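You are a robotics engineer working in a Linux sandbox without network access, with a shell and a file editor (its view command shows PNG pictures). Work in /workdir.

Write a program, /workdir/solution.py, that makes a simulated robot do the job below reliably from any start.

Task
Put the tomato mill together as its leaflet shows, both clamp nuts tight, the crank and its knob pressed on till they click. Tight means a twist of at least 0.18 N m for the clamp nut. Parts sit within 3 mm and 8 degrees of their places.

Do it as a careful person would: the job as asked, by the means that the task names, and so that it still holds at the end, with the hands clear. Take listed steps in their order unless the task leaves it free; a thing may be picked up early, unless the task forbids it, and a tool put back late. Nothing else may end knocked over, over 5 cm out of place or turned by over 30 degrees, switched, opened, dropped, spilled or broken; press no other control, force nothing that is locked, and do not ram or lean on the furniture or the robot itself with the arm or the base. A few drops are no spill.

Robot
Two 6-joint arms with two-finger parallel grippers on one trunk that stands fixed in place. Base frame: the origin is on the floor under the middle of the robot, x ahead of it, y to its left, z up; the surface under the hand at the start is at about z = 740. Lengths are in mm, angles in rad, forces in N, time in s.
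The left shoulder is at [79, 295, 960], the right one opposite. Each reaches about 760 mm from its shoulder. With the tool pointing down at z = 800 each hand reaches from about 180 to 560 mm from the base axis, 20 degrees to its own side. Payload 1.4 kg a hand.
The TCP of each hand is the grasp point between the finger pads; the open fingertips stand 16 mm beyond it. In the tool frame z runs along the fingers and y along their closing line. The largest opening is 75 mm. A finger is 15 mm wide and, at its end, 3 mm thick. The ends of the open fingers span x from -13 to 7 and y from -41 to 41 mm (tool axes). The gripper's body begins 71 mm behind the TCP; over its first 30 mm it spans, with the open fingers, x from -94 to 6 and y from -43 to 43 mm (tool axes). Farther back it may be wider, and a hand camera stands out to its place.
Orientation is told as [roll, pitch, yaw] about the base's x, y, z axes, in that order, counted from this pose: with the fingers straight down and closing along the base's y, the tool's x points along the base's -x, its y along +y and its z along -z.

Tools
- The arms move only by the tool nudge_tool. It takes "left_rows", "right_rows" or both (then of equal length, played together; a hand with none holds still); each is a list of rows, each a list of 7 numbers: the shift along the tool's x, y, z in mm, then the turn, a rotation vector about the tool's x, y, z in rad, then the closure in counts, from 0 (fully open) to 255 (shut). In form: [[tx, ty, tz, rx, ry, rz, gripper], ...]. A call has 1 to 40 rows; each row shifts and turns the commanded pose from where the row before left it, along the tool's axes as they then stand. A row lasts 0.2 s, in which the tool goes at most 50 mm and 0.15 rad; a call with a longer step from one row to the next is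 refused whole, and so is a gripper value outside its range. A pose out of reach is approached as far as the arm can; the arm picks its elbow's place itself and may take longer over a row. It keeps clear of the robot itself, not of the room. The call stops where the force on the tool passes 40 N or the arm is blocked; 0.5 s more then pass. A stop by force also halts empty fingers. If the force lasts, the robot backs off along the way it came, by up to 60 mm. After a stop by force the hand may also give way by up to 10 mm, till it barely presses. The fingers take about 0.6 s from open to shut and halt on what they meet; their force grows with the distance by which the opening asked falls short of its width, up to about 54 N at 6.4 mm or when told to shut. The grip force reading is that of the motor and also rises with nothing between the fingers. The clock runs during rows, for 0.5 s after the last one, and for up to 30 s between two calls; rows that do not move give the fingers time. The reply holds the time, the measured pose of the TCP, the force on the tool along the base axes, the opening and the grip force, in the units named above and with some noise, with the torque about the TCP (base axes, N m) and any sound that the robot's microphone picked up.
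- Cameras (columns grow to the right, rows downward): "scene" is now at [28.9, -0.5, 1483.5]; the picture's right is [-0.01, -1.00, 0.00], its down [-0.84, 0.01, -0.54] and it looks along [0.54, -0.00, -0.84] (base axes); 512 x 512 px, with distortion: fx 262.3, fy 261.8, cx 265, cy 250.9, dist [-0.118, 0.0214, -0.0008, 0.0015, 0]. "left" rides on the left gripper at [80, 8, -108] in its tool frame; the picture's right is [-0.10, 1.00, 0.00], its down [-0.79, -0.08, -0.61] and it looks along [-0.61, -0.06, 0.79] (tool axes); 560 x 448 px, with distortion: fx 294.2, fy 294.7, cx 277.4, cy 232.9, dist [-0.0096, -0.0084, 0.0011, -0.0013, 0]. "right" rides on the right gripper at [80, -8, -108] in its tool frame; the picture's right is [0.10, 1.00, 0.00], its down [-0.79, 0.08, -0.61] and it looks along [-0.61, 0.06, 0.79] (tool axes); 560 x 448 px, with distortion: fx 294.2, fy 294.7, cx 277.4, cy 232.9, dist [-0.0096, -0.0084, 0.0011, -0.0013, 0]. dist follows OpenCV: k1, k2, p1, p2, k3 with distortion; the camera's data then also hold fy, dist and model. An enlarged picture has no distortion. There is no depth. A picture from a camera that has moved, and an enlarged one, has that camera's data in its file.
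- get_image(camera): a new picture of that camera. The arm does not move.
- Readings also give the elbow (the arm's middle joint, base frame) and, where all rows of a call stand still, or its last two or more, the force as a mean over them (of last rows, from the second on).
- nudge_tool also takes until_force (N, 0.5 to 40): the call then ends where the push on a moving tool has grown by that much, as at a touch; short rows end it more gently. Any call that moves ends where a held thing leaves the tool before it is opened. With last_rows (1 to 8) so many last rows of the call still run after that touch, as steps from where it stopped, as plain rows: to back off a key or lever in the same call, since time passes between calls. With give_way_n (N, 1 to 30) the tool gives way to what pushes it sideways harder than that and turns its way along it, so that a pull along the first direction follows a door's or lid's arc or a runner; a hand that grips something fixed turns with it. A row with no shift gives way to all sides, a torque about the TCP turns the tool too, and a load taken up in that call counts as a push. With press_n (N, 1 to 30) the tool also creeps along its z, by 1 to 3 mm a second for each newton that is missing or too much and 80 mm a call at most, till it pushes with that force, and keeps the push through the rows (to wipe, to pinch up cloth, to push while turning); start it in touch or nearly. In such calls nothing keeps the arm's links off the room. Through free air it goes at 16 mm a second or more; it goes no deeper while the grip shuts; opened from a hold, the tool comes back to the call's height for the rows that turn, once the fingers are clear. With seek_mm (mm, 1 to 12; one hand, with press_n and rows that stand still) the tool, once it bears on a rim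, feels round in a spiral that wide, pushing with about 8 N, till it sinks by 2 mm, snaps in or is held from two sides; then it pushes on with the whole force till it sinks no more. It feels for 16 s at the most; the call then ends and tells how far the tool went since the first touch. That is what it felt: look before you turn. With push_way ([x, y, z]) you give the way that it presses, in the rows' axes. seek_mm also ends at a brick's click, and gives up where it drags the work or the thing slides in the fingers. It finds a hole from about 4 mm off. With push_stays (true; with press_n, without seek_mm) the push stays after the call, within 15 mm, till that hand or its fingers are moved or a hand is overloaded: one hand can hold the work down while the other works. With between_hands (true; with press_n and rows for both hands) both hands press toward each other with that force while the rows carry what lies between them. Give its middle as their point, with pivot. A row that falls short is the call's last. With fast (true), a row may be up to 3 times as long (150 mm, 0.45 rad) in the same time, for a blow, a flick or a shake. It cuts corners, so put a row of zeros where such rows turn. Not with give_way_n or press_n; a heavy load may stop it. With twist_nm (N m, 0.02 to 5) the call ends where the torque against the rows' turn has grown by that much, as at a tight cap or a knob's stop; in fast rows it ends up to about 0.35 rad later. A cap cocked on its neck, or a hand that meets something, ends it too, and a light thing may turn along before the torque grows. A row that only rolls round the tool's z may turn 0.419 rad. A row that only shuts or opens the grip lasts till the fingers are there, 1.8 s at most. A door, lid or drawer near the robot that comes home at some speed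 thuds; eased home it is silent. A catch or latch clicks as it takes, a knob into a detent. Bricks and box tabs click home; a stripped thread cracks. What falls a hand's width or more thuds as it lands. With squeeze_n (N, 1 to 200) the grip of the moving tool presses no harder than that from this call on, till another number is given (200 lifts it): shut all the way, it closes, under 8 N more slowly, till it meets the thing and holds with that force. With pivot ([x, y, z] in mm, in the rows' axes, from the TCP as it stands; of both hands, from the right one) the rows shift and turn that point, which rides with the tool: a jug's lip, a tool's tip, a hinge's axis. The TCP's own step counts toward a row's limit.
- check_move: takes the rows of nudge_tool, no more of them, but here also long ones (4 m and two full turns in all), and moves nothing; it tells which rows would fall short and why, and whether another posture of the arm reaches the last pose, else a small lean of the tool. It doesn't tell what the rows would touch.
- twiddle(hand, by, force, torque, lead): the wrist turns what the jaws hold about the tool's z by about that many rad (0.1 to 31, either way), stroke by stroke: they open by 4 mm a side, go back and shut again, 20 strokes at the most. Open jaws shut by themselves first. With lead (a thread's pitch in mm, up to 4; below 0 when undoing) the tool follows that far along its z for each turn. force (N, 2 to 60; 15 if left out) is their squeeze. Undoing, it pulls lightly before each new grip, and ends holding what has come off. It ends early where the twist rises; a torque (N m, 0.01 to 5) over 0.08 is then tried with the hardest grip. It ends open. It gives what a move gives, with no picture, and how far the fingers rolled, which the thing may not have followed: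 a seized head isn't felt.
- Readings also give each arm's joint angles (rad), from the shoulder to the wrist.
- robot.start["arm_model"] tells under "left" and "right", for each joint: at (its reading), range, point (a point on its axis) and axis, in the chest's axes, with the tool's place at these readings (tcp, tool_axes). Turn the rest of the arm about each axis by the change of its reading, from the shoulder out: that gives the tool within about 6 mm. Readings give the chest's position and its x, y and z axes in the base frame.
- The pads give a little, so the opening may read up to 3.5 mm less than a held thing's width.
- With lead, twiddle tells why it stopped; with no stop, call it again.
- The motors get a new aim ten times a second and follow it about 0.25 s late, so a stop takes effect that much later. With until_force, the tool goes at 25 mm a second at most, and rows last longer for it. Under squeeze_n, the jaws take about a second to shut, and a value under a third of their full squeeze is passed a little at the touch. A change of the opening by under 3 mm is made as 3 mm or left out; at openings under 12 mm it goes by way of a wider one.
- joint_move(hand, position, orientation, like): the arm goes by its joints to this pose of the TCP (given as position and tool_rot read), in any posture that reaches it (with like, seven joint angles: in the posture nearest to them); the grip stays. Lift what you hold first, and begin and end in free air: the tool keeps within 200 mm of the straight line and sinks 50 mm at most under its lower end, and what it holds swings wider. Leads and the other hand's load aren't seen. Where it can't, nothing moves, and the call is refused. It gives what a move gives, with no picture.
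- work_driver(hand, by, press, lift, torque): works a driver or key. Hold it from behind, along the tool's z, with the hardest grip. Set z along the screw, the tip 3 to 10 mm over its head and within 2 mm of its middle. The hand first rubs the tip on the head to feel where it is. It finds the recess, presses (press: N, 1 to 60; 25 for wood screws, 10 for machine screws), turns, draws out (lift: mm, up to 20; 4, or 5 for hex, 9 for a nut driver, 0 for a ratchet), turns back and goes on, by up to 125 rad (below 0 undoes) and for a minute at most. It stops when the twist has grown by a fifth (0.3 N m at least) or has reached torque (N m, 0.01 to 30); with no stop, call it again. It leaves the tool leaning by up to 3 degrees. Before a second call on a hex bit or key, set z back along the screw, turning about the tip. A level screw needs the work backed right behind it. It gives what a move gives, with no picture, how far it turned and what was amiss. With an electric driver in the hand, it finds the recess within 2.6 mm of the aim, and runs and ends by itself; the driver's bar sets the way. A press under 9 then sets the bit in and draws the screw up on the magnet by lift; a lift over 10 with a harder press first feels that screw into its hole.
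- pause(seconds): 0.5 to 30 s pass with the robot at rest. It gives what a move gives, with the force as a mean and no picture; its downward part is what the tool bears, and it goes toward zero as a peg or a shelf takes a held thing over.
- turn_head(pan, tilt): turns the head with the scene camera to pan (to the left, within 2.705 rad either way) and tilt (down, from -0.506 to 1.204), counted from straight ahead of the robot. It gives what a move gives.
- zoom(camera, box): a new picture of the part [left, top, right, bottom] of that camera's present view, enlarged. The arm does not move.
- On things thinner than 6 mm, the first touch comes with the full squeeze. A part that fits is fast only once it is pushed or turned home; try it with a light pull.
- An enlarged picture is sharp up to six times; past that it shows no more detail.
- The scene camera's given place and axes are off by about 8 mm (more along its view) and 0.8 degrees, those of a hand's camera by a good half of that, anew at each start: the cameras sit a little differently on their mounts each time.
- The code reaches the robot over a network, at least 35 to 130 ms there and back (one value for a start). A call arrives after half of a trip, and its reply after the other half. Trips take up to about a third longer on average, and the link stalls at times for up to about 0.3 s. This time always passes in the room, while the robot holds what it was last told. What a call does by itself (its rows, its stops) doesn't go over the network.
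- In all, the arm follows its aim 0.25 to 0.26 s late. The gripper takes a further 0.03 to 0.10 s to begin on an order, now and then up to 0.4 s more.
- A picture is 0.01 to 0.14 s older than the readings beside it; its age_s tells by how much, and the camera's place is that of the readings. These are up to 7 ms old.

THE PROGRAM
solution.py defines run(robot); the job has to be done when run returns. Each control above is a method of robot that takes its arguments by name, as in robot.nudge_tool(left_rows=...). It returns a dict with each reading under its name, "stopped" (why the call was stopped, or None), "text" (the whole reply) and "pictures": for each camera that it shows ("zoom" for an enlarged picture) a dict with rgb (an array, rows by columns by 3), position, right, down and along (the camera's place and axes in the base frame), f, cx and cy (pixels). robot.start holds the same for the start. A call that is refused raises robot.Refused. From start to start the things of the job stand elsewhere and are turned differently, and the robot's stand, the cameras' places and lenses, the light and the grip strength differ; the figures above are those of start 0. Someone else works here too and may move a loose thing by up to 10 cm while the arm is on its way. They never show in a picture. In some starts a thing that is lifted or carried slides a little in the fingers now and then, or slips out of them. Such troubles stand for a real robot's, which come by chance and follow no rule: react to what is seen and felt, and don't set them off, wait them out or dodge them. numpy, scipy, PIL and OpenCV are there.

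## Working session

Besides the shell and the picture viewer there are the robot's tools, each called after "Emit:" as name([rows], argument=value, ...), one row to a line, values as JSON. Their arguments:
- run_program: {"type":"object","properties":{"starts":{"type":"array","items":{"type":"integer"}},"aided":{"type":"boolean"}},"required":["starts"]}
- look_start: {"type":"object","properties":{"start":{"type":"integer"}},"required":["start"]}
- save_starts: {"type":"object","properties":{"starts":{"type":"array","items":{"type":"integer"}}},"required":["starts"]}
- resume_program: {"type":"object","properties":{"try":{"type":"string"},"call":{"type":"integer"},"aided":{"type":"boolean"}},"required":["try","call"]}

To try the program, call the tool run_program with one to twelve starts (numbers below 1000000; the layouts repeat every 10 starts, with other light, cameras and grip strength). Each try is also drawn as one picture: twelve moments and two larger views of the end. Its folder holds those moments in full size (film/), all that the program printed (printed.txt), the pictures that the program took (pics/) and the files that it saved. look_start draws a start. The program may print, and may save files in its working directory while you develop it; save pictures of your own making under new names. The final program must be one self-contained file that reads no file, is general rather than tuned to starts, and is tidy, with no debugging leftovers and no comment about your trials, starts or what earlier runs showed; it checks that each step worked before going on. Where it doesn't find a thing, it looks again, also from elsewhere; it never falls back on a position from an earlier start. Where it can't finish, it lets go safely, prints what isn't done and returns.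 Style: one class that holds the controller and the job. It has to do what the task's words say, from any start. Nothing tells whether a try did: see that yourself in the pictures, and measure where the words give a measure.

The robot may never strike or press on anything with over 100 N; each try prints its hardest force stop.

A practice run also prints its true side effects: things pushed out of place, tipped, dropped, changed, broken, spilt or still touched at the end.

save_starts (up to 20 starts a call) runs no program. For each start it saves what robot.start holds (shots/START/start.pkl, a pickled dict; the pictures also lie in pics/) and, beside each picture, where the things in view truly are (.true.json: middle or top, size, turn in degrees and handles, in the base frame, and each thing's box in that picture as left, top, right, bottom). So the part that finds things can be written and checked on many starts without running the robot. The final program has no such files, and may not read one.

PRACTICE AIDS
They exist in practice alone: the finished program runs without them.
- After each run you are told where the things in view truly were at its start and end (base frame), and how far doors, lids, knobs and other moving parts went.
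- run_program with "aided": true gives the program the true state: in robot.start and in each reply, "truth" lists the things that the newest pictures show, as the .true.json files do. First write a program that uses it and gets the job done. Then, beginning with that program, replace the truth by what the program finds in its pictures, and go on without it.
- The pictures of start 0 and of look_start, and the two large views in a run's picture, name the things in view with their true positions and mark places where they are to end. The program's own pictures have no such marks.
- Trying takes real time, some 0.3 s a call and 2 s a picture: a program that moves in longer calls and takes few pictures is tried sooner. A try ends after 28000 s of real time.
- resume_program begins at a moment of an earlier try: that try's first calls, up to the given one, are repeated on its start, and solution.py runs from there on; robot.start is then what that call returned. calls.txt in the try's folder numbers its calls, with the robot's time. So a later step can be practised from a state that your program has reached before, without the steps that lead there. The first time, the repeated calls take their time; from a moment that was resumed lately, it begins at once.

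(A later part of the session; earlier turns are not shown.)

```bash
cd /workdir && ls -la src tools exp && wc -l src/* && cat build.sh && cat tools/dv.py tools/fake.py
```

```text
exp:
total 40
drwxr-xr-x  2 agent agent 4096 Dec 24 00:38 .
drwxr-xr-x 11 agent agent 4096 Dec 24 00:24 ..
-rw-r--r--  1 agent agent 2635 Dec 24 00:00 base.py
-rw-r--r--  1 agent agent 1621 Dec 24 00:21 d1.py
-rw-r--r--  1 agent agent  294 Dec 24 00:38 d2.py
-rw-r--r--  1 agent agent  534 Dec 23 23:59 e1.py
-rw-r--r--  1 agent agent 1104 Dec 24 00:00 e2.py
-rw-r--r--  1 agent agent  976 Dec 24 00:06 e3.py
-rw-r--r--  1 agent agent 1572 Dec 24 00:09 e4.py
-rw-r--r--  1 agent agent  379 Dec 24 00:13 e5.py

src:
total 96
drwxr-xr-x  2 agent agent  4096 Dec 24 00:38 .
drwxr-xr-x 11 agent agent  4096 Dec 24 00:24 ..
-rw-r--r--  1 agent agent 10563 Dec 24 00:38 a_geometry.py
-rw-r--r--  1 agent agent 10531 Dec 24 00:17 b_edges.py
-rw-r--r--  1 agent agent  5394 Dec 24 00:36 c_parts.py
-rw-r--r--  1 agent agent  2642 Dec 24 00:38 d_finding.py
-rw-r--r--  1 agent agent  7042 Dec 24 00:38 e_calibration.py
-rw-r--r--  1 agent agent  4789 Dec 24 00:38 f_planning.py
-rw-r--r--  1 agent agent  6732 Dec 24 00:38 m_robot.py
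-rw-r--r--  1 agent agent  7509 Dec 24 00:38 n_seeing.py
-rw-r--r--  1 agent agent  8259 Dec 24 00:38 o_handling.py
-rw-r--r--  1 agent agent  1874 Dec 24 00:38 p_job.py
-rw-r--r--  1 agent agent  4034 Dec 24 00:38 z_dev.py

tools:
total 36
drwxr-xr-x  2 agent agent 4096 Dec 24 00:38 .
drwxr-xr-x 11 agent agent 4096 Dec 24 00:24 ..
-rw-r--r--  1 agent agent 3892 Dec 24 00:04 cv.py
-rw-r--r--  1 agent agent 2145 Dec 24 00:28 dv.py
-rw-r--r--  1 agent agent 1620 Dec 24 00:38 fake.py
-rw-r--r--  1 agent agent 1189 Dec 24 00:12 grid.py
-rw-r--r--  1 agent agent  647 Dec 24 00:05 kin.py
-rw-r--r--  1 agent agent  672 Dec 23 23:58 mont.py
-rw-r--r--  1 agent agent 3064 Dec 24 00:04 reg.py
  250 src/a_geometry.py
  196 src/b_edges.py
   99 src/c_parts.py
   59 src/d_finding.py
  124 src/e_calibration.py
   98 src/f_planning.py
  127 src/m_robot.py
  137 src/n_seeing.py
  148 src/o_handling.py
   36 src/p_job.py
   57 src/z_dev.py
 1331 total
#!/bin/sh
# ./build.sh            -> final solution.py ; ./build.sh exp/x.py -> dev build
cd /workdir
if [ -z "$1" ]; then cat src/[a-y]_*.py > solution.py; else cat src/[a-y]_*.py src/z_dev.py "$@" > solution.py; fi
python3 -m py_compile solution.py && wc -l solution.py
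import glob, pickle, sys, json, time
import numpy as np, cv2
from PIL import Image
np.set_printoptions(precision=2, suppress=True, linewidth=200)
for _f in sorted(glob.glob('/workdir/src/[a-y]_*.py')): exec(compile(open(_f).read(),_f,'exec'))
def draw(view,items,size=480,margin=25,box=None):
    P=[project(view,outline(f,p,view.pose[:3,3],c[0] if c else ())[0]) for f,p,*c in items]
    if box is None:
        A=np.vstack(P); H,W=view.clear.shape; A=A[(A>0).all(1)&(A<[W,H]).all(1)]
        if not len(A): A=np.array([[0,0],[W,H]])
        lo,hi=A.min(0)-margin,A.max(0)+margin
    else: lo,hi=np.array(box[:2],float),np.array(box[2:],float)
    k=size/(hi-lo).max(); o=(lo+hi)/2-size/2/k
    im=cv2.warpAffine(np.clip(view.rgb,0,255).astype(np.uint8),np.array([[k,0,-o[0]*k],[0,k,-o[1]*k]]),(size,size),flags=cv2.INTER_CUBIC)
    for p,col in zip(P,[(0,255,0),(0,120,255),(255,255,0),(255,0,255),(0,255,255)]*5):
        for u in (p-o)*k:
            if np.abs(u).max()<1e4: cv2.circle(im,(int(u[0]*16),int(u[1]*16)),10,col,-1,cv2.LINE_AA,4)
    return im
def label(im,t):
    cv2.putText(im,t,(3,13),0,.42,(0,0,0),3); cv2.putText(im,t,(3,13),0,.42,(255,255,0),1); return im
def save(ims,cols,f='/workdir/tmp/a.png'):
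    ims=list(ims)
    while len(ims)%cols: ims.append(ims[0]*0)
    Image.fromarray(np.vstack([np.hstack(ims[i:i+cols]) for i in range(0,len(ims),cols)])).save(f)
def records(run):
    out=[]
    with open(f'/workdir/runs/{run}/rec.pkl','rb') as f:
        while True:
            try: out.append(pickle.load(f))
            except (EOFError,pickle.UnpicklingError): break
    return out
def dec(rep):
    return dict(rep,pictures={k:dict(v,rgb=cv2.imdecode(v['rgb'],1)) for k,v in rep['pictures'].items()})
def pic(rep): return list(dec(rep)['pictures'].values())[0]
def truth_poses(T):
    out=[]
    for t in T:
        n=t['name'].split()[-1]
        if n not in KINDS: continue
        a=t['yaw']*DEG; d=np.array([np.cos(a),np.sin(a),0]); c=np.array([*t['centre'][:2],t['foot_top_z'][0]])
        if n=='crank': c=c-28.3*d
        if n=='bowl': c=c+51*d; a+=np.pi/2
        out.append((n,upright(c,a)))
    return out
# offline smoke test: ideal robot for planning only
import sys; sys.path.insert(0,'tools')
from dv import *
def planner(s):
    st=pickle.load(open(f'/workdir/shots/{s}/start.pkl','rb')); m=MillAssembler(SimpleNamespace(start=st))
    T=truth_poses(json.load(open(f'/workdir/shots/{s}/pics/000_scene.true.json'))['things'])
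    if s%10==9 and len(T)<9: T.append(('nut',upright((624,254,740))))
    for n,p in T: next(t for t in m.things.values() if t.kind==n and t.pose is None).pose=p
    b=np.zeros((570,900),np.uint8); b[35:,int(m.things['bar'].pose[1,3]-40+470):]=1; b[230:,int(m.bowl.pose[1,3]+280+470):]=0
    m.head.bare=cv2.distanceTransform(b,cv2.DIST_L2,3)
    m.blocks=np.c_[apply(m.things['bar'].pose, [(-50, 0, 0), (50, 0, 0)])[:, :2], [(21, TABLE + BAR_REST)] * 2]
    return m
def desc(t,p): return '%s %s t%d (%d,%d)>(%d,%d) c%d'%(t.name,p.arm.name[0],round(180-lean_of(p.pick)/DEG),*t.pose[:2,3],*p.goal[:2,3],p.cost)
if __name__=='__main__':
  for s in map(int,sys.argv[1:]):
    m=planner(s); t0=time.time(); o=[]
    def pick(t,p): o.append(desc(t,p)); t.pose=p.goal; return False
    m.pick=pick; m.make_room(); m.place_bowl(WORK_PLACE); o.append('|')
    for t in list(m.things.values())[1:]:
        g,a=m.seats(t); p=m.plan_carry(t,t.pose,g,a,True)
        if not p:
            try: pick(t,m.plan_detour(t,g,a,np.zeros((0,4)))); p=m.plan_carry(t,t.pose,g,a,True)
            except RuntimeError as e: o.append('FAIL '+t.name); continue
        o.append('%s:%s%d c%d'%(t.name,p.arm.name[0],round(180-lean_of(p.pick)/DEG),p.cost)); t.pose=p.goal
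    print(s,'%.0fs'%(time.time()-t0),'; '.join(o))
```

```bash
cd /workdir && cat src/a_geometry.py src/b_edges.py
```

```text
"""Assembles the tomato mill with two soft arms, guided by the head camera and the hand cameras.

Lengths are in mm and poses are 4 x 4 matrices.  The "world" is the base frame as the head camera
sees it, with the table top at z = TABLE.  A part's own frame has its origin at the middle of its foot.
"""
from types import SimpleNamespace

import cv2
import numpy as np

TABLE = 740.0
HANDS = ("left", "right")
UP = np.array([0.0, 0.0, 1.0])
FINGERS_DOWN = np.diag([-1.0, 1.0, -1.0])
DEG = np.pi / 180


# ---------------------------------------------------------------- poses

def skew(v):
    return np.array([[0.0, -v[2], v[1]], [v[2], 0.0, -v[0]], [-v[1], v[0], 0.0]])


def rotation(vector):
    return cv2.Rodrigues(np.array(vector, float))[0]


def rotation_vector(matrix):
    half = np.array([matrix[2, 1] - matrix[1, 2], matrix[0, 2] - matrix[2, 0], matrix[1, 0] - matrix[0, 1]]) / 2
    sine = np.linalg.norm(half)
    return half * (np.arctan2(sine, (np.trace(matrix) - 1) / 2) / sine if sine > 1e-12 else 1.0)


def pose_of(position=(0, 0, 0), axes=np.eye(3)):
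    pose = np.eye(4)
    pose[:3, :3], pose[:3, 3] = axes, position
    return pose


def upright(position, yaw=0.0):
    return pose_of(position, rotation(UP * yaw))


def inverse(pose):
    return pose_of(-pose[:3, :3].T @ pose[:3, 3], pose[:3, :3].T)


def apply(pose, points):
    return np.asarray(points, float) @ pose[:3, :3].T + pose[:3, 3]


def shifted(pose, shift):
    return pose_of(pose[:3, 3] + shift, pose[:3, :3])


def displaced(pose, step):
    """The pose shifted by step[:3] and turned about its own origin by step[3:], both in outer axes."""
    return pose_of(pose[:3, 3] + step[:3], rotation(step[3:6]) @ pose[:3, :3])


def step_between(start, end):
    return np.r_[end[:3, 3] - start[:3, 3], rotation_vector(end[:3, :3] @ start[:3, :3].T)]


def yaw_of(pose):
    return np.arctan2(pose[1, 0], pose[0, 0])


def lean_of(pose):
    return np.arccos(np.clip(pose[2, 2], -1, 1))


def wrapped(angle, period=2 * np.pi):
    return (angle + period / 2) % period - period / 2


def tool_axes(yaw, tilt=0.0):
    """Fingers down, the camera looking toward yaw, and the fingertips swung that way by tilt."""
    return rotation(UP * yaw) @ rotation([0, -tilt, 0]) @ FINGERS_DOWN


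def unit(vectors):
    return vectors / np.maximum(np.linalg.norm(vectors, axis=-1, keepdims=True), 1e-12)


# ---------------------------------------------------------------- arm kinematics

JOINTS = [0, 1, 3, 4, 5, 6]
# What is learnt of each arm: joint offsets, a displacement of the tool and one of the shoulder.
ARM_SPREAD = np.r_[[2.5 * DEG] * 6, [5] * 3, [1.0 * DEG] * 3, [10] * 3, [0.7 * DEG] * 3]


def make_chain(model, chest):
    """The six joints of robot.start["arm_model"], in the base frame."""
    return SimpleNamespace(
        axes=unit(np.array(model["axis"], float)[JOINTS]) @ chest[:3, :3].T,
        points=apply(chest, np.array(model["point"])[JOINTS]),
        angles=np.array(model["at"], float)[JOINTS],
        limits=np.array(model["range"], float)[JOINTS],
        tool=chest @ pose_of(model["tcp"], nearest_rotation(np.array(model["tool_axes"]).T)))


def nearest_rotation(matrix):
    left, _, right = np.linalg.svd(matrix)
    return left @ right


def forward(chain, angles):
    """The tool's pose at these joint angles, and its Jacobian."""
    turn, shift = np.eye(3), np.zeros(3)
    axes, points = np.empty((6, 3)), np.empty((6, 3))
    for k in range(6):
        axes[k], points[k] = turn @ chain.axes[k], turn @ chain.points[k] + shift
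        turn = turn @ rotation(chain.axes[k] * (angles[k] - chain.angles[k]))
        shift = points[k] - turn @ chain.points[k]
    pose = pose_of(shift, turn) @ chain.tool
    return pose, np.vstack([np.cross(axes, pose[:3, 3] - points).T, axes.T])


def true_forward(chain, errors, angles):
    """Where the tool truly is at these joint readings, and the Jacobian of that by the arm's errors."""
    pose, jacobian = forward(chain, angles + errors[:6])
    pose = pose @ pose_of(errors[6:9], rotation(errors[9:12]))
    shoulder = pose_of(chain.points[0])
    pose = displaced(shoulder, errors[12:]) @ inverse(shoulder) @ pose
    by_tool, by_shoulder = np.zeros((6, 6)), np.eye(6)
    by_tool[:3, :3] = by_tool[3:, 3:] = pose[:3, :3]
    by_shoulder[:3, 3:] = -skew(pose[:3, 3] - chain.points[0])
    return pose, np.hstack([jacobian, by_tool, by_shoulder])


def rough_joints(chain, tools):
    """Joint angles for a stack of tool poses, in closed form; the elbow is left straight where out of reach."""
    base, shoulder, elbow, wrist, knuckle, roll = chain.points
    crossing = roll + chain.axes[5] * ((knuckle - roll) @ chain.axes[5])
    upper, fore, drop = (np.linalg.norm(v) for v in (elbow - shoulder, wrist - elbow, crossing - wrist))
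    straight = chain.angles[2] - np.arccos(unit(elbow - shoulder) @ unit(wrist - elbow))
    away = (tools @ np.r_[apply(inverse(chain.tool), crossing), 1])[..., :3] - base
    out, along, sense = unit(away * (1, 1, 0)), tools[..., :3, 2], np.sign(chain.axes[0][2])
    pitch = np.arctan2((along * out).sum(-1), -along[..., 2])
    ahead = out * np.cos(pitch)[..., None] + UP * np.sin(pitch)[..., None]
    far = (away * out).sum(-1) - np.linalg.norm((shoulder - base)[:2]) - drop * np.sin(pitch)
    high = away[..., 2] + base[2] - shoulder[2] + drop * np.cos(pitch)
    bend = np.arccos(np.clip((far ** 2 + high ** 2 - upper ** 2 - fore ** 2) / (2 * upper * fore), -1, 1))
    lift = np.arctan2(far, high) - np.arctan2(fore * np.sin(bend), upper + fore * np.cos(bend))
    return np.stack([
        sense * np.arctan2(out[..., 1], out[..., 0]), lift, bend + straight, np.pi - pitch - lift - bend - straight,
        np.pi / 2 - sense * np.arcsin(np.clip((along * np.cross(UP, out)).sum(-1), -1, 1)),
        -sense * np.arctan2(-(ahead * tools[..., :3, 1]).sum(-1), -(ahead * tools[..., :3, 0]).sum(-1))], -1)


def solve_joints(chain, goal, angles=None, errors=None):
    """Joint readings that bring the tool (as read, or with errors: truly) to the goal, or None."""
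    if angles is None:
        angles = np.maximum(rough_joints(chain, goal), [-np.pi, -np.pi, 0.6, -np.pi, -np.pi, -np.pi])
    for _ in range(25):
        pose, jacobian = forward(chain, angles) if errors is None else true_forward(chain, errors, angles)
        miss = step_between(pose, goal)
        if np.abs(miss[:3]).max() < 0.005 and np.abs(miss[3:]).max() < 2e-5:
            return angles
        change = np.linalg.lstsq(jacobian[:, :6], miss, rcond=None)[0]
        angles = angles + change * min(1.0, 0.5 / np.abs(change).max())
        if angles[2] < 0.26:
            break
    return None


# ---------------------------------------------------------------- cameras

def camera_pose(picture):
    axes = np.array([picture["right"], picture["down"], picture["along"]], float).T
    return pose_of(picture["position"], nearest_rotation(axes))


def make_view(picture, pose):
    """A picture with its lens and its camera's pose; `clear` marks the pixels that may be used."""
    rgb = np.asarray(picture["rgb"], np.float32)
    return SimpleNamespace(
        rgb=rgb, pose=pose, clear=np.ones(rgb.shape[:2], np.float32), cache={},
        focal=np.array([picture["f"], picture.get("fy", picture["f"])], float),
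        centre=np.array([picture["cx"], picture["cy"]], float),
        distortion=np.array(picture.get("dist", np.zeros(5)), float))


def project(view, points):
    local = (np.asarray(points, float) - view.pose[:3, 3]) @ view.pose[:3, :3]
    flat = local[..., :2] / np.maximum(local[..., 2:], 1.0)
    if view.distortion.any():
        k1, k2, p1, p2, k3 = view.distortion
        x, y = flat[..., 0], flat[..., 1]
        r2 = np.minimum(x * x + y * y, 3.0)
        gain = 1 + r2 * (k1 + r2 * (k2 + r2 * k3))
        flat = np.stack([x * gain + 2 * p1 * x * y + p2 * (r2 + 2 * x * x),
                         y * gain + 2 * p2 * x * y + p1 * (r2 + 2 * y * y)], -1)
    return flat * view.focal + view.centre


def on_level(view, pixels, height):
    """The points at this height that the pixels look at."""
    pixels = np.asarray(pixels, float)
    flat = cv2.undistortPoints(((pixels - view.centre) / view.focal).reshape(-1, 1, 2), np.eye(3), view.distortion)
    rays = np.c_[flat[:, 0], np.ones(len(flat))] @ view.pose[:3, :3].T
    points = view.pose[:3, 3] + rays * (height - view.pose[2, 3]) / rays[:, 2:]
    return points.reshape(pixels.shape[:-1] + (3,))


def box_around(view, points, size):
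    """The box of a picture of this size (rows, columns) to enlarge for seeing these points."""
    size, pixels = np.array(size[::-1]), project(view, points)
    low, high = np.clip(pixels.min(0), 0, size), np.clip(pixels.max(0), 0, size)
    half = size * max(((high - low) / size).max(), 1 / 5) / 2
    middle = np.clip((low + high) / 2, half, size - half)
    return [int(round(edge)) for edge in np.r_[middle - half, middle + half]]


def sample(image, pixels, border=cv2.BORDER_CONSTANT):
    grid = np.asarray(pixels, np.float32)
    values = cv2.remap(image, grid.reshape(len(grid), -1, 2), None, cv2.INTER_LINEAR, borderMode=border)
    return values.reshape(grid.shape[:-1] + image.shape[2:])


def blurred(image, sigma):
    return cv2.GaussianBlur(image, (0, 0), sigma)


def pixels_per_mm(view, point):
    return view.focal[0] / max((point - view.pose[:3, 3]) @ view.pose[:3, 2], 1.0)


def redness(rgb):
    return (rgb[..., 0] - rgb[..., 1]) / (rgb[..., 0] + rgb[..., 1] + 20)


def mosaic(views):
    """One view made of overlapping enlargements taken from the same place."""
    focal = min(view.focal[0] for view in views)
    low = np.min([-view.centre / view.focal for view in views], 0) * focal
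    high = np.max([(view.clear.shape[::-1] - view.centre) / view.focal for view in views], 0) * focal
    grid = np.stack(np.meshgrid(np.arange(low[0], high[0]), np.arange(low[1], high[1])), -1) / focal
    total, weight = np.zeros(grid.shape[:2] + (3,), np.float32), np.zeros(grid.shape[:2], np.float32)
    for view in views:
        pixels = grid * view.focal + view.centre
        inside = np.pad(np.ones(np.array(view.clear.shape) - 4, np.uint8), 2)
        share = sample(cv2.distanceTransform(inside, cv2.DIST_C, 3), pixels)
        total += sample(view.rgb, pixels) * share[..., None]
        weight += share
    whole = make_view({"rgb": total / np.maximum(weight, 1e-6)[..., None], "f": focal, "cx": -low[0], "cy": -low[1]},
                      views[0].pose)
    whole.clear = (weight > 4).astype(np.float32)
    return whole


# ---------------------------------------------------------------- outlines and their fit to a picture

def path(corners, spacing=2.0, closed=False):
    """Points along a chain of straight edges, each with its direction: rows of six numbers."""
    corners = np.array(list(corners) + list(corners[:1]) * closed, float)
    run = np.r_[0, np.cumsum(np.linalg.norm(np.diff(corners, axis=0), axis=1))]
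    count = max(2, int(round(run[-1] / spacing)))
    at = (np.arange(count) + 0.5) * run[-1] / count
    edge = np.searchsorted(run, at) - 1
    direction = unit(np.diff(corners, axis=0))[edge]
    return np.hstack([corners[edge] + direction * (at - run[edge])[:, None], direction])


def ring(radius, z, x=0.0, count=None, start=0.0, sweep=360.0, rise=0.0):
    """Points on a level circle or, with rise, on a helix; the radius may be a function of the angle."""
    count = count or int(np.clip(radius * 3 + 12, 16, 110) * sweep / 360)

    def at(share):
        angle = (start + sweep * share) * DEG
        r = radius(angle) if callable(radius) else radius
        return np.c_[x + r * np.cos(angle), r * np.sin(angle), z + rise * share]

    shares = (np.arange(count) + 0.5) / count
    return np.hstack([at(shares), unit(at(shares + 1e-4) - at(shares - 1e-4))])


def hexagon(radius, z, spacing=1.0):
    return path([(radius * np.cos(a), radius * np.sin(a), z) for a in np.arange(6) * 60 * DEG], spacing, True)


def rectangle(x0, x1, half_width, z, spacing=2.0):
    return path([(x0, -half_width, z), (x1, -half_width, z), (x1, half_width, z), (x0, half_width, z)], spacing, True)


def shape(edges=(), posts=(), heads=(), solids=()):
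    """What shows of a thing.

    edges: sharp edges.  posts: upright cylinders (x, radius, z0, z1), seen by their two sides.
    heads: rounded bodies about the z axis, as (radius, z) profiles, seen by their silhouettes.
    solids: what hides edges, as (z0, z1, test of x and y).
    """
    return SimpleNamespace(edges=list(edges), posts=list(posts), heads=list(heads), solids=list(solids))


def joined(*shapes):
    return shape(*(sum((getattr(s, kind) for s in shapes), []) for kind in ("edges", "posts", "heads", "solids")))


def tube(radius, z0, z1, x=0.0, bore=-1.0):
    return z0, z1, lambda u, v: np.abs(np.hypot(u - x, v) - (radius + bore) / 2) < (radius - bore) / 2 - 0.15


def slab(x0, x1, half_width, z0, z1):
    return z0, z1, lambda u, v: (u > x0 + 0.15) & (u < x1 - 0.15) & (np.abs(v) < half_width - 0.15)


def hidden(solids, points, eye):
    """Which points one of the solids hides from an eye above them."""
    result = np.zeros(len(points), bool)
    slope = (eye - points)[:, :2] / np.maximum(eye[2] - points[:, 2:], 1.0)
    for z0, z1, inside in solids:
        rise = np.linspace(z0, z1, int((z1 - z0) / 2) + 2)[None, :] - points[:, 2:]
        passes = inside(points[:, :1] + slope[:, :1] * rise, points[:, 1:2] + slope[:, 1:] * rise)
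        result |= (passes & (rise > 0.3)).any(1)
    return result


def outline(form, pose, eye, covers=()):
    """World points and directions of the edges that the eye sees; covers are (shape, pose) in front."""
    local = apply(inverse(pose), eye)
    rows = list(form.edges)
    for x, radius, z0, z1 in form.posts:
        away = np.hypot(local[0] - x, local[1])
        if away > 0.12 * local[2]:
            for angle in np.arctan2(local[1], local[0] - x) + np.array([-1, 1]) * np.arccos(min(radius / away, 1)):
                foot = np.array([x + radius * np.cos(angle), radius * np.sin(angle), 0])
                rows.append(path([foot + UP * z0, foot + UP * z1], max(1.0, (z1 - z0) / 20)))
    for profile in form.heads:
        profile, around = np.array(profile, float), ring(1.0, 0.0, count=48)
        slope = (profile[:, 0].max() - around[:, :2] @ local[:2]) / max(local[2] - profile[:, 1].mean(), 1.0)
        widest = profile[np.argmax(profile[None, :, 0] + slope[:, None] * profile[None, :, 1], 1)]
        rows.append(np.c_[around[:, :2] * widest[:, :1], widest[:, 1], around[:, 3:]])
    rows = np.vstack(rows)
    points = apply(pose, rows[:, :3])
    seen = ~hidden(form.solids, rows[:, :3], local)
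    for cover, cover_pose in covers:
        seen &= ~hidden(cover.solids, apply(inverse(cover_pose), points), apply(inverse(cover_pose), eye))
    return points[seen], rows[seen, 3:] @ pose[:3, :3].T


def in_picture(view, points, directions):
    """Pixels of edge points, and the edges' normals in the picture."""
    pixels = project(view, points)
    along = unit(project(view, points + 0.1 * directions) - pixels)
    return pixels, along[:, ::-1] * [1, -1]


def edge_image(view):
    """Smoothed brightness and redness, and the slope that noise alone gives them."""
    if "edges" not in view.cache:
        bright = blurred(view.rgb.mean(2), 1.0)
        red = blurred(np.maximum(redness(blurred(view.rgb, 0.7)) - 0.08, 0), 0.8)
        image = np.dstack([22 * np.sqrt(bright + 8), 220 * red])
        slopes = [cv2.Sobel(image, -1, *order, scale=1 / 8) for order in ((1, 0), (0, 1))]
        size = np.sqrt((slopes[0] ** 2 + slopes[1] ** 2).sum(2))[view.clear > 0.5]
        view.cache["edges"] = image, slopes, max(float(np.percentile(size, 40)) if size.size else 1.0, 0.2)
    return view.cache["edges"]


def direction_field(view, sigma):
    """Per pixel, the doubled angle of the edge there, as a vector that is long where the edge is plain."""
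    sigma = round(max(sigma, 0.5) * 2) / 2
    if sigma not in view.cache:
        _, (gx, gy), noise = edge_image(view)
        energy = (gx * gx + gy * gy).sum(2)
        scale = view.clear / (0.4 * energy + blurred(energy, 2.0) + (3 * noise) ** 2)
        field = np.dstack([(gx * gx - gy * gy).sum(2) * scale, (2 * gx * gy).sum(2) * scale])
        view.cache[sigma] = blurred(field, sigma) * float(np.hypot(1, sigma / 1.3))
    return view.cache[sigma]


def match_grid(view, form, pose, reach, step, covers=()):
    """How well the outline meets edges at each level shift within reach: the shifts and their scores."""
    ticks = np.arange(-int(reach / step), int(reach / step) + 1) * step
    shifts = np.stack(np.meshgrid(ticks, ticks, indexing="ij"), -1).reshape(-1, 2)
    points, directions = outline(form, pose, view.pose[:3, 3], covers)
    if len(points) < 5:
        return shifts, np.zeros(len(shifts))
    pixels, normals = in_picture(view, points, directions)
    flow = np.stack([project(view, points + axis) - pixels for axis in np.eye(3)[:2]]).astype(np.float32)
    spots = (shifts.astype(np.float32) @ flow.reshape(2, -1)).reshape(len(shifts), -1, 2) + pixels.astype(np.float32)
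    field = direction_field(view, 0.5 * step * pixels_per_mm(view, points.mean(0)))
    doubled = np.c_[normals[:, 0] ** 2 - normals[:, 1] ** 2, 2 * normals[:, 0] * normals[:, 1]].astype(np.float32)
    return shifts, sample(field, spots).reshape(len(shifts), -1) @ doubled.ravel() / len(points)


def best_match(view, form, pose, reach, turns=(0.0,), covers=()):
    """The level shift and the turn about its own axis at which a thing's outline meets the most edges."""
    step = max(1.5 / pixels_per_mm(view, pose[:3, 3]), reach / 25)
    best, best_score = pose, -1.0
    for turn in turns:
        turned = pose @ upright((0, 0, 0), turn)
        shifts, scores = match_grid(view, form, turned, reach, step, covers)
        if scores.max() > best_score:
            best, best_score = shifted(turned, np.r_[shifts[scores.argmax()], 0]), scores.max()
    return best, best_score


def edges_across(view, pixels, normals, reach):
    """Along each normal: where edges of that direction cross it (in pixels), and how plain they are."""
    _, (gx, gy), noise = edge_image(view)
    ticks = np.arange(-reach - 0.5, reach + 0.6, 0.5)
    along = normals[:, ::-1] * [-1, 1]
    spots = pixels[:, None] + ticks[None, :, None] * normals[:, None]
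    sx, sy = (sum(sample(g, spots + side * along[:, None]) for side in (-2, 0, 2)) / 3 for g in (gx, gy))
    across = np.linalg.norm(sx * normals[:, None, :1] + sy * normals[:, None, 1:], axis=2)
    aside = np.linalg.norm(sx * along[:, None, :1] + sy * along[:, None, 1:], axis=2)[:, 1:-1]
    before, here, after = across[:, :-2], across[:, 1:-1], across[:, 2:]
    peak = (here >= before) & (here > after) & (here > 1.5 * noise) & (here > 2.2 * aside)
    places = ticks[1:-1] + 0.25 * np.clip((after - before) / np.maximum(2 * here - before - after, 1e-6), -1, 1)
    return places, peak * here ** 2 / (here ** 2 + (3 * noise) ** 2), here


def refine(view, form, pose, spread, covers=(), slack=1.0):
    """Draws an outline onto the picture's edges; spread tells how far each of the six freedoms may be off.

    Gives the pose, the share of the outline that lies on edges, the number of its points in sight and the
    covariance of the pose.
    """
    start, spread = pose, np.maximum(np.array(spread, float), 1e-6)
    scale = pixels_per_mm(view, pose[:3, 3])
    fine = max(0.7, 0.16 * scale)
    for width in np.geomspace(max(slack * scale, 1.5 * fine), fine, 5):
        points, directions = outline(form, pose, view.pose[:3, 3], covers)
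        pixels, normals = in_picture(view, points, directions)
        seen = sample(view.clear, pixels) > 0.99 if len(points) else np.zeros(0, bool)
        if seen.sum() < 8:
            return SimpleNamespace(pose=start, share=0.0, count=0, covariance=np.diag(spread ** 2))
        points, pixels, normals = points[seen], pixels[seen], normals[seen]
        by_shift = np.stack([((project(view, points + 0.1 * axis) - pixels) * normals).sum(1) * 10
                             for axis in np.eye(3)], 1)
        jacobian = np.hstack([by_shift, np.cross(points - pose[:3, 3], by_shift)])
        places, plain, steep = edges_across(view, pixels, normals, np.ceil(3.5 * width))
        step, so_far = np.zeros(6), step_between(start, pose)
        for _ in range(4):
            near = plain * np.exp(-0.5 * ((places - (jacobian @ step)[:, None]) / width) ** 2)
            pull = near * np.sqrt(steep)
            aim = (pull * places).sum(1) / (pull.sum(1) + 1e-9)
            weight = near.sum(1) / (near.sum(1) + 0.3) / (1.5 * width) ** 2
            information = jacobian.T @ (jacobian * weight[:, None]) + np.diag(spread ** -2)
            step = np.linalg.solve(information, jacobian.T @ (weight * aim) - so_far / spread ** 2)
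        pose = displaced(pose, step)
    return SimpleNamespace(pose=pose, share=float(near.max(1).mean()), count=len(points),
                           covariance=np.linalg.inv(information))
```

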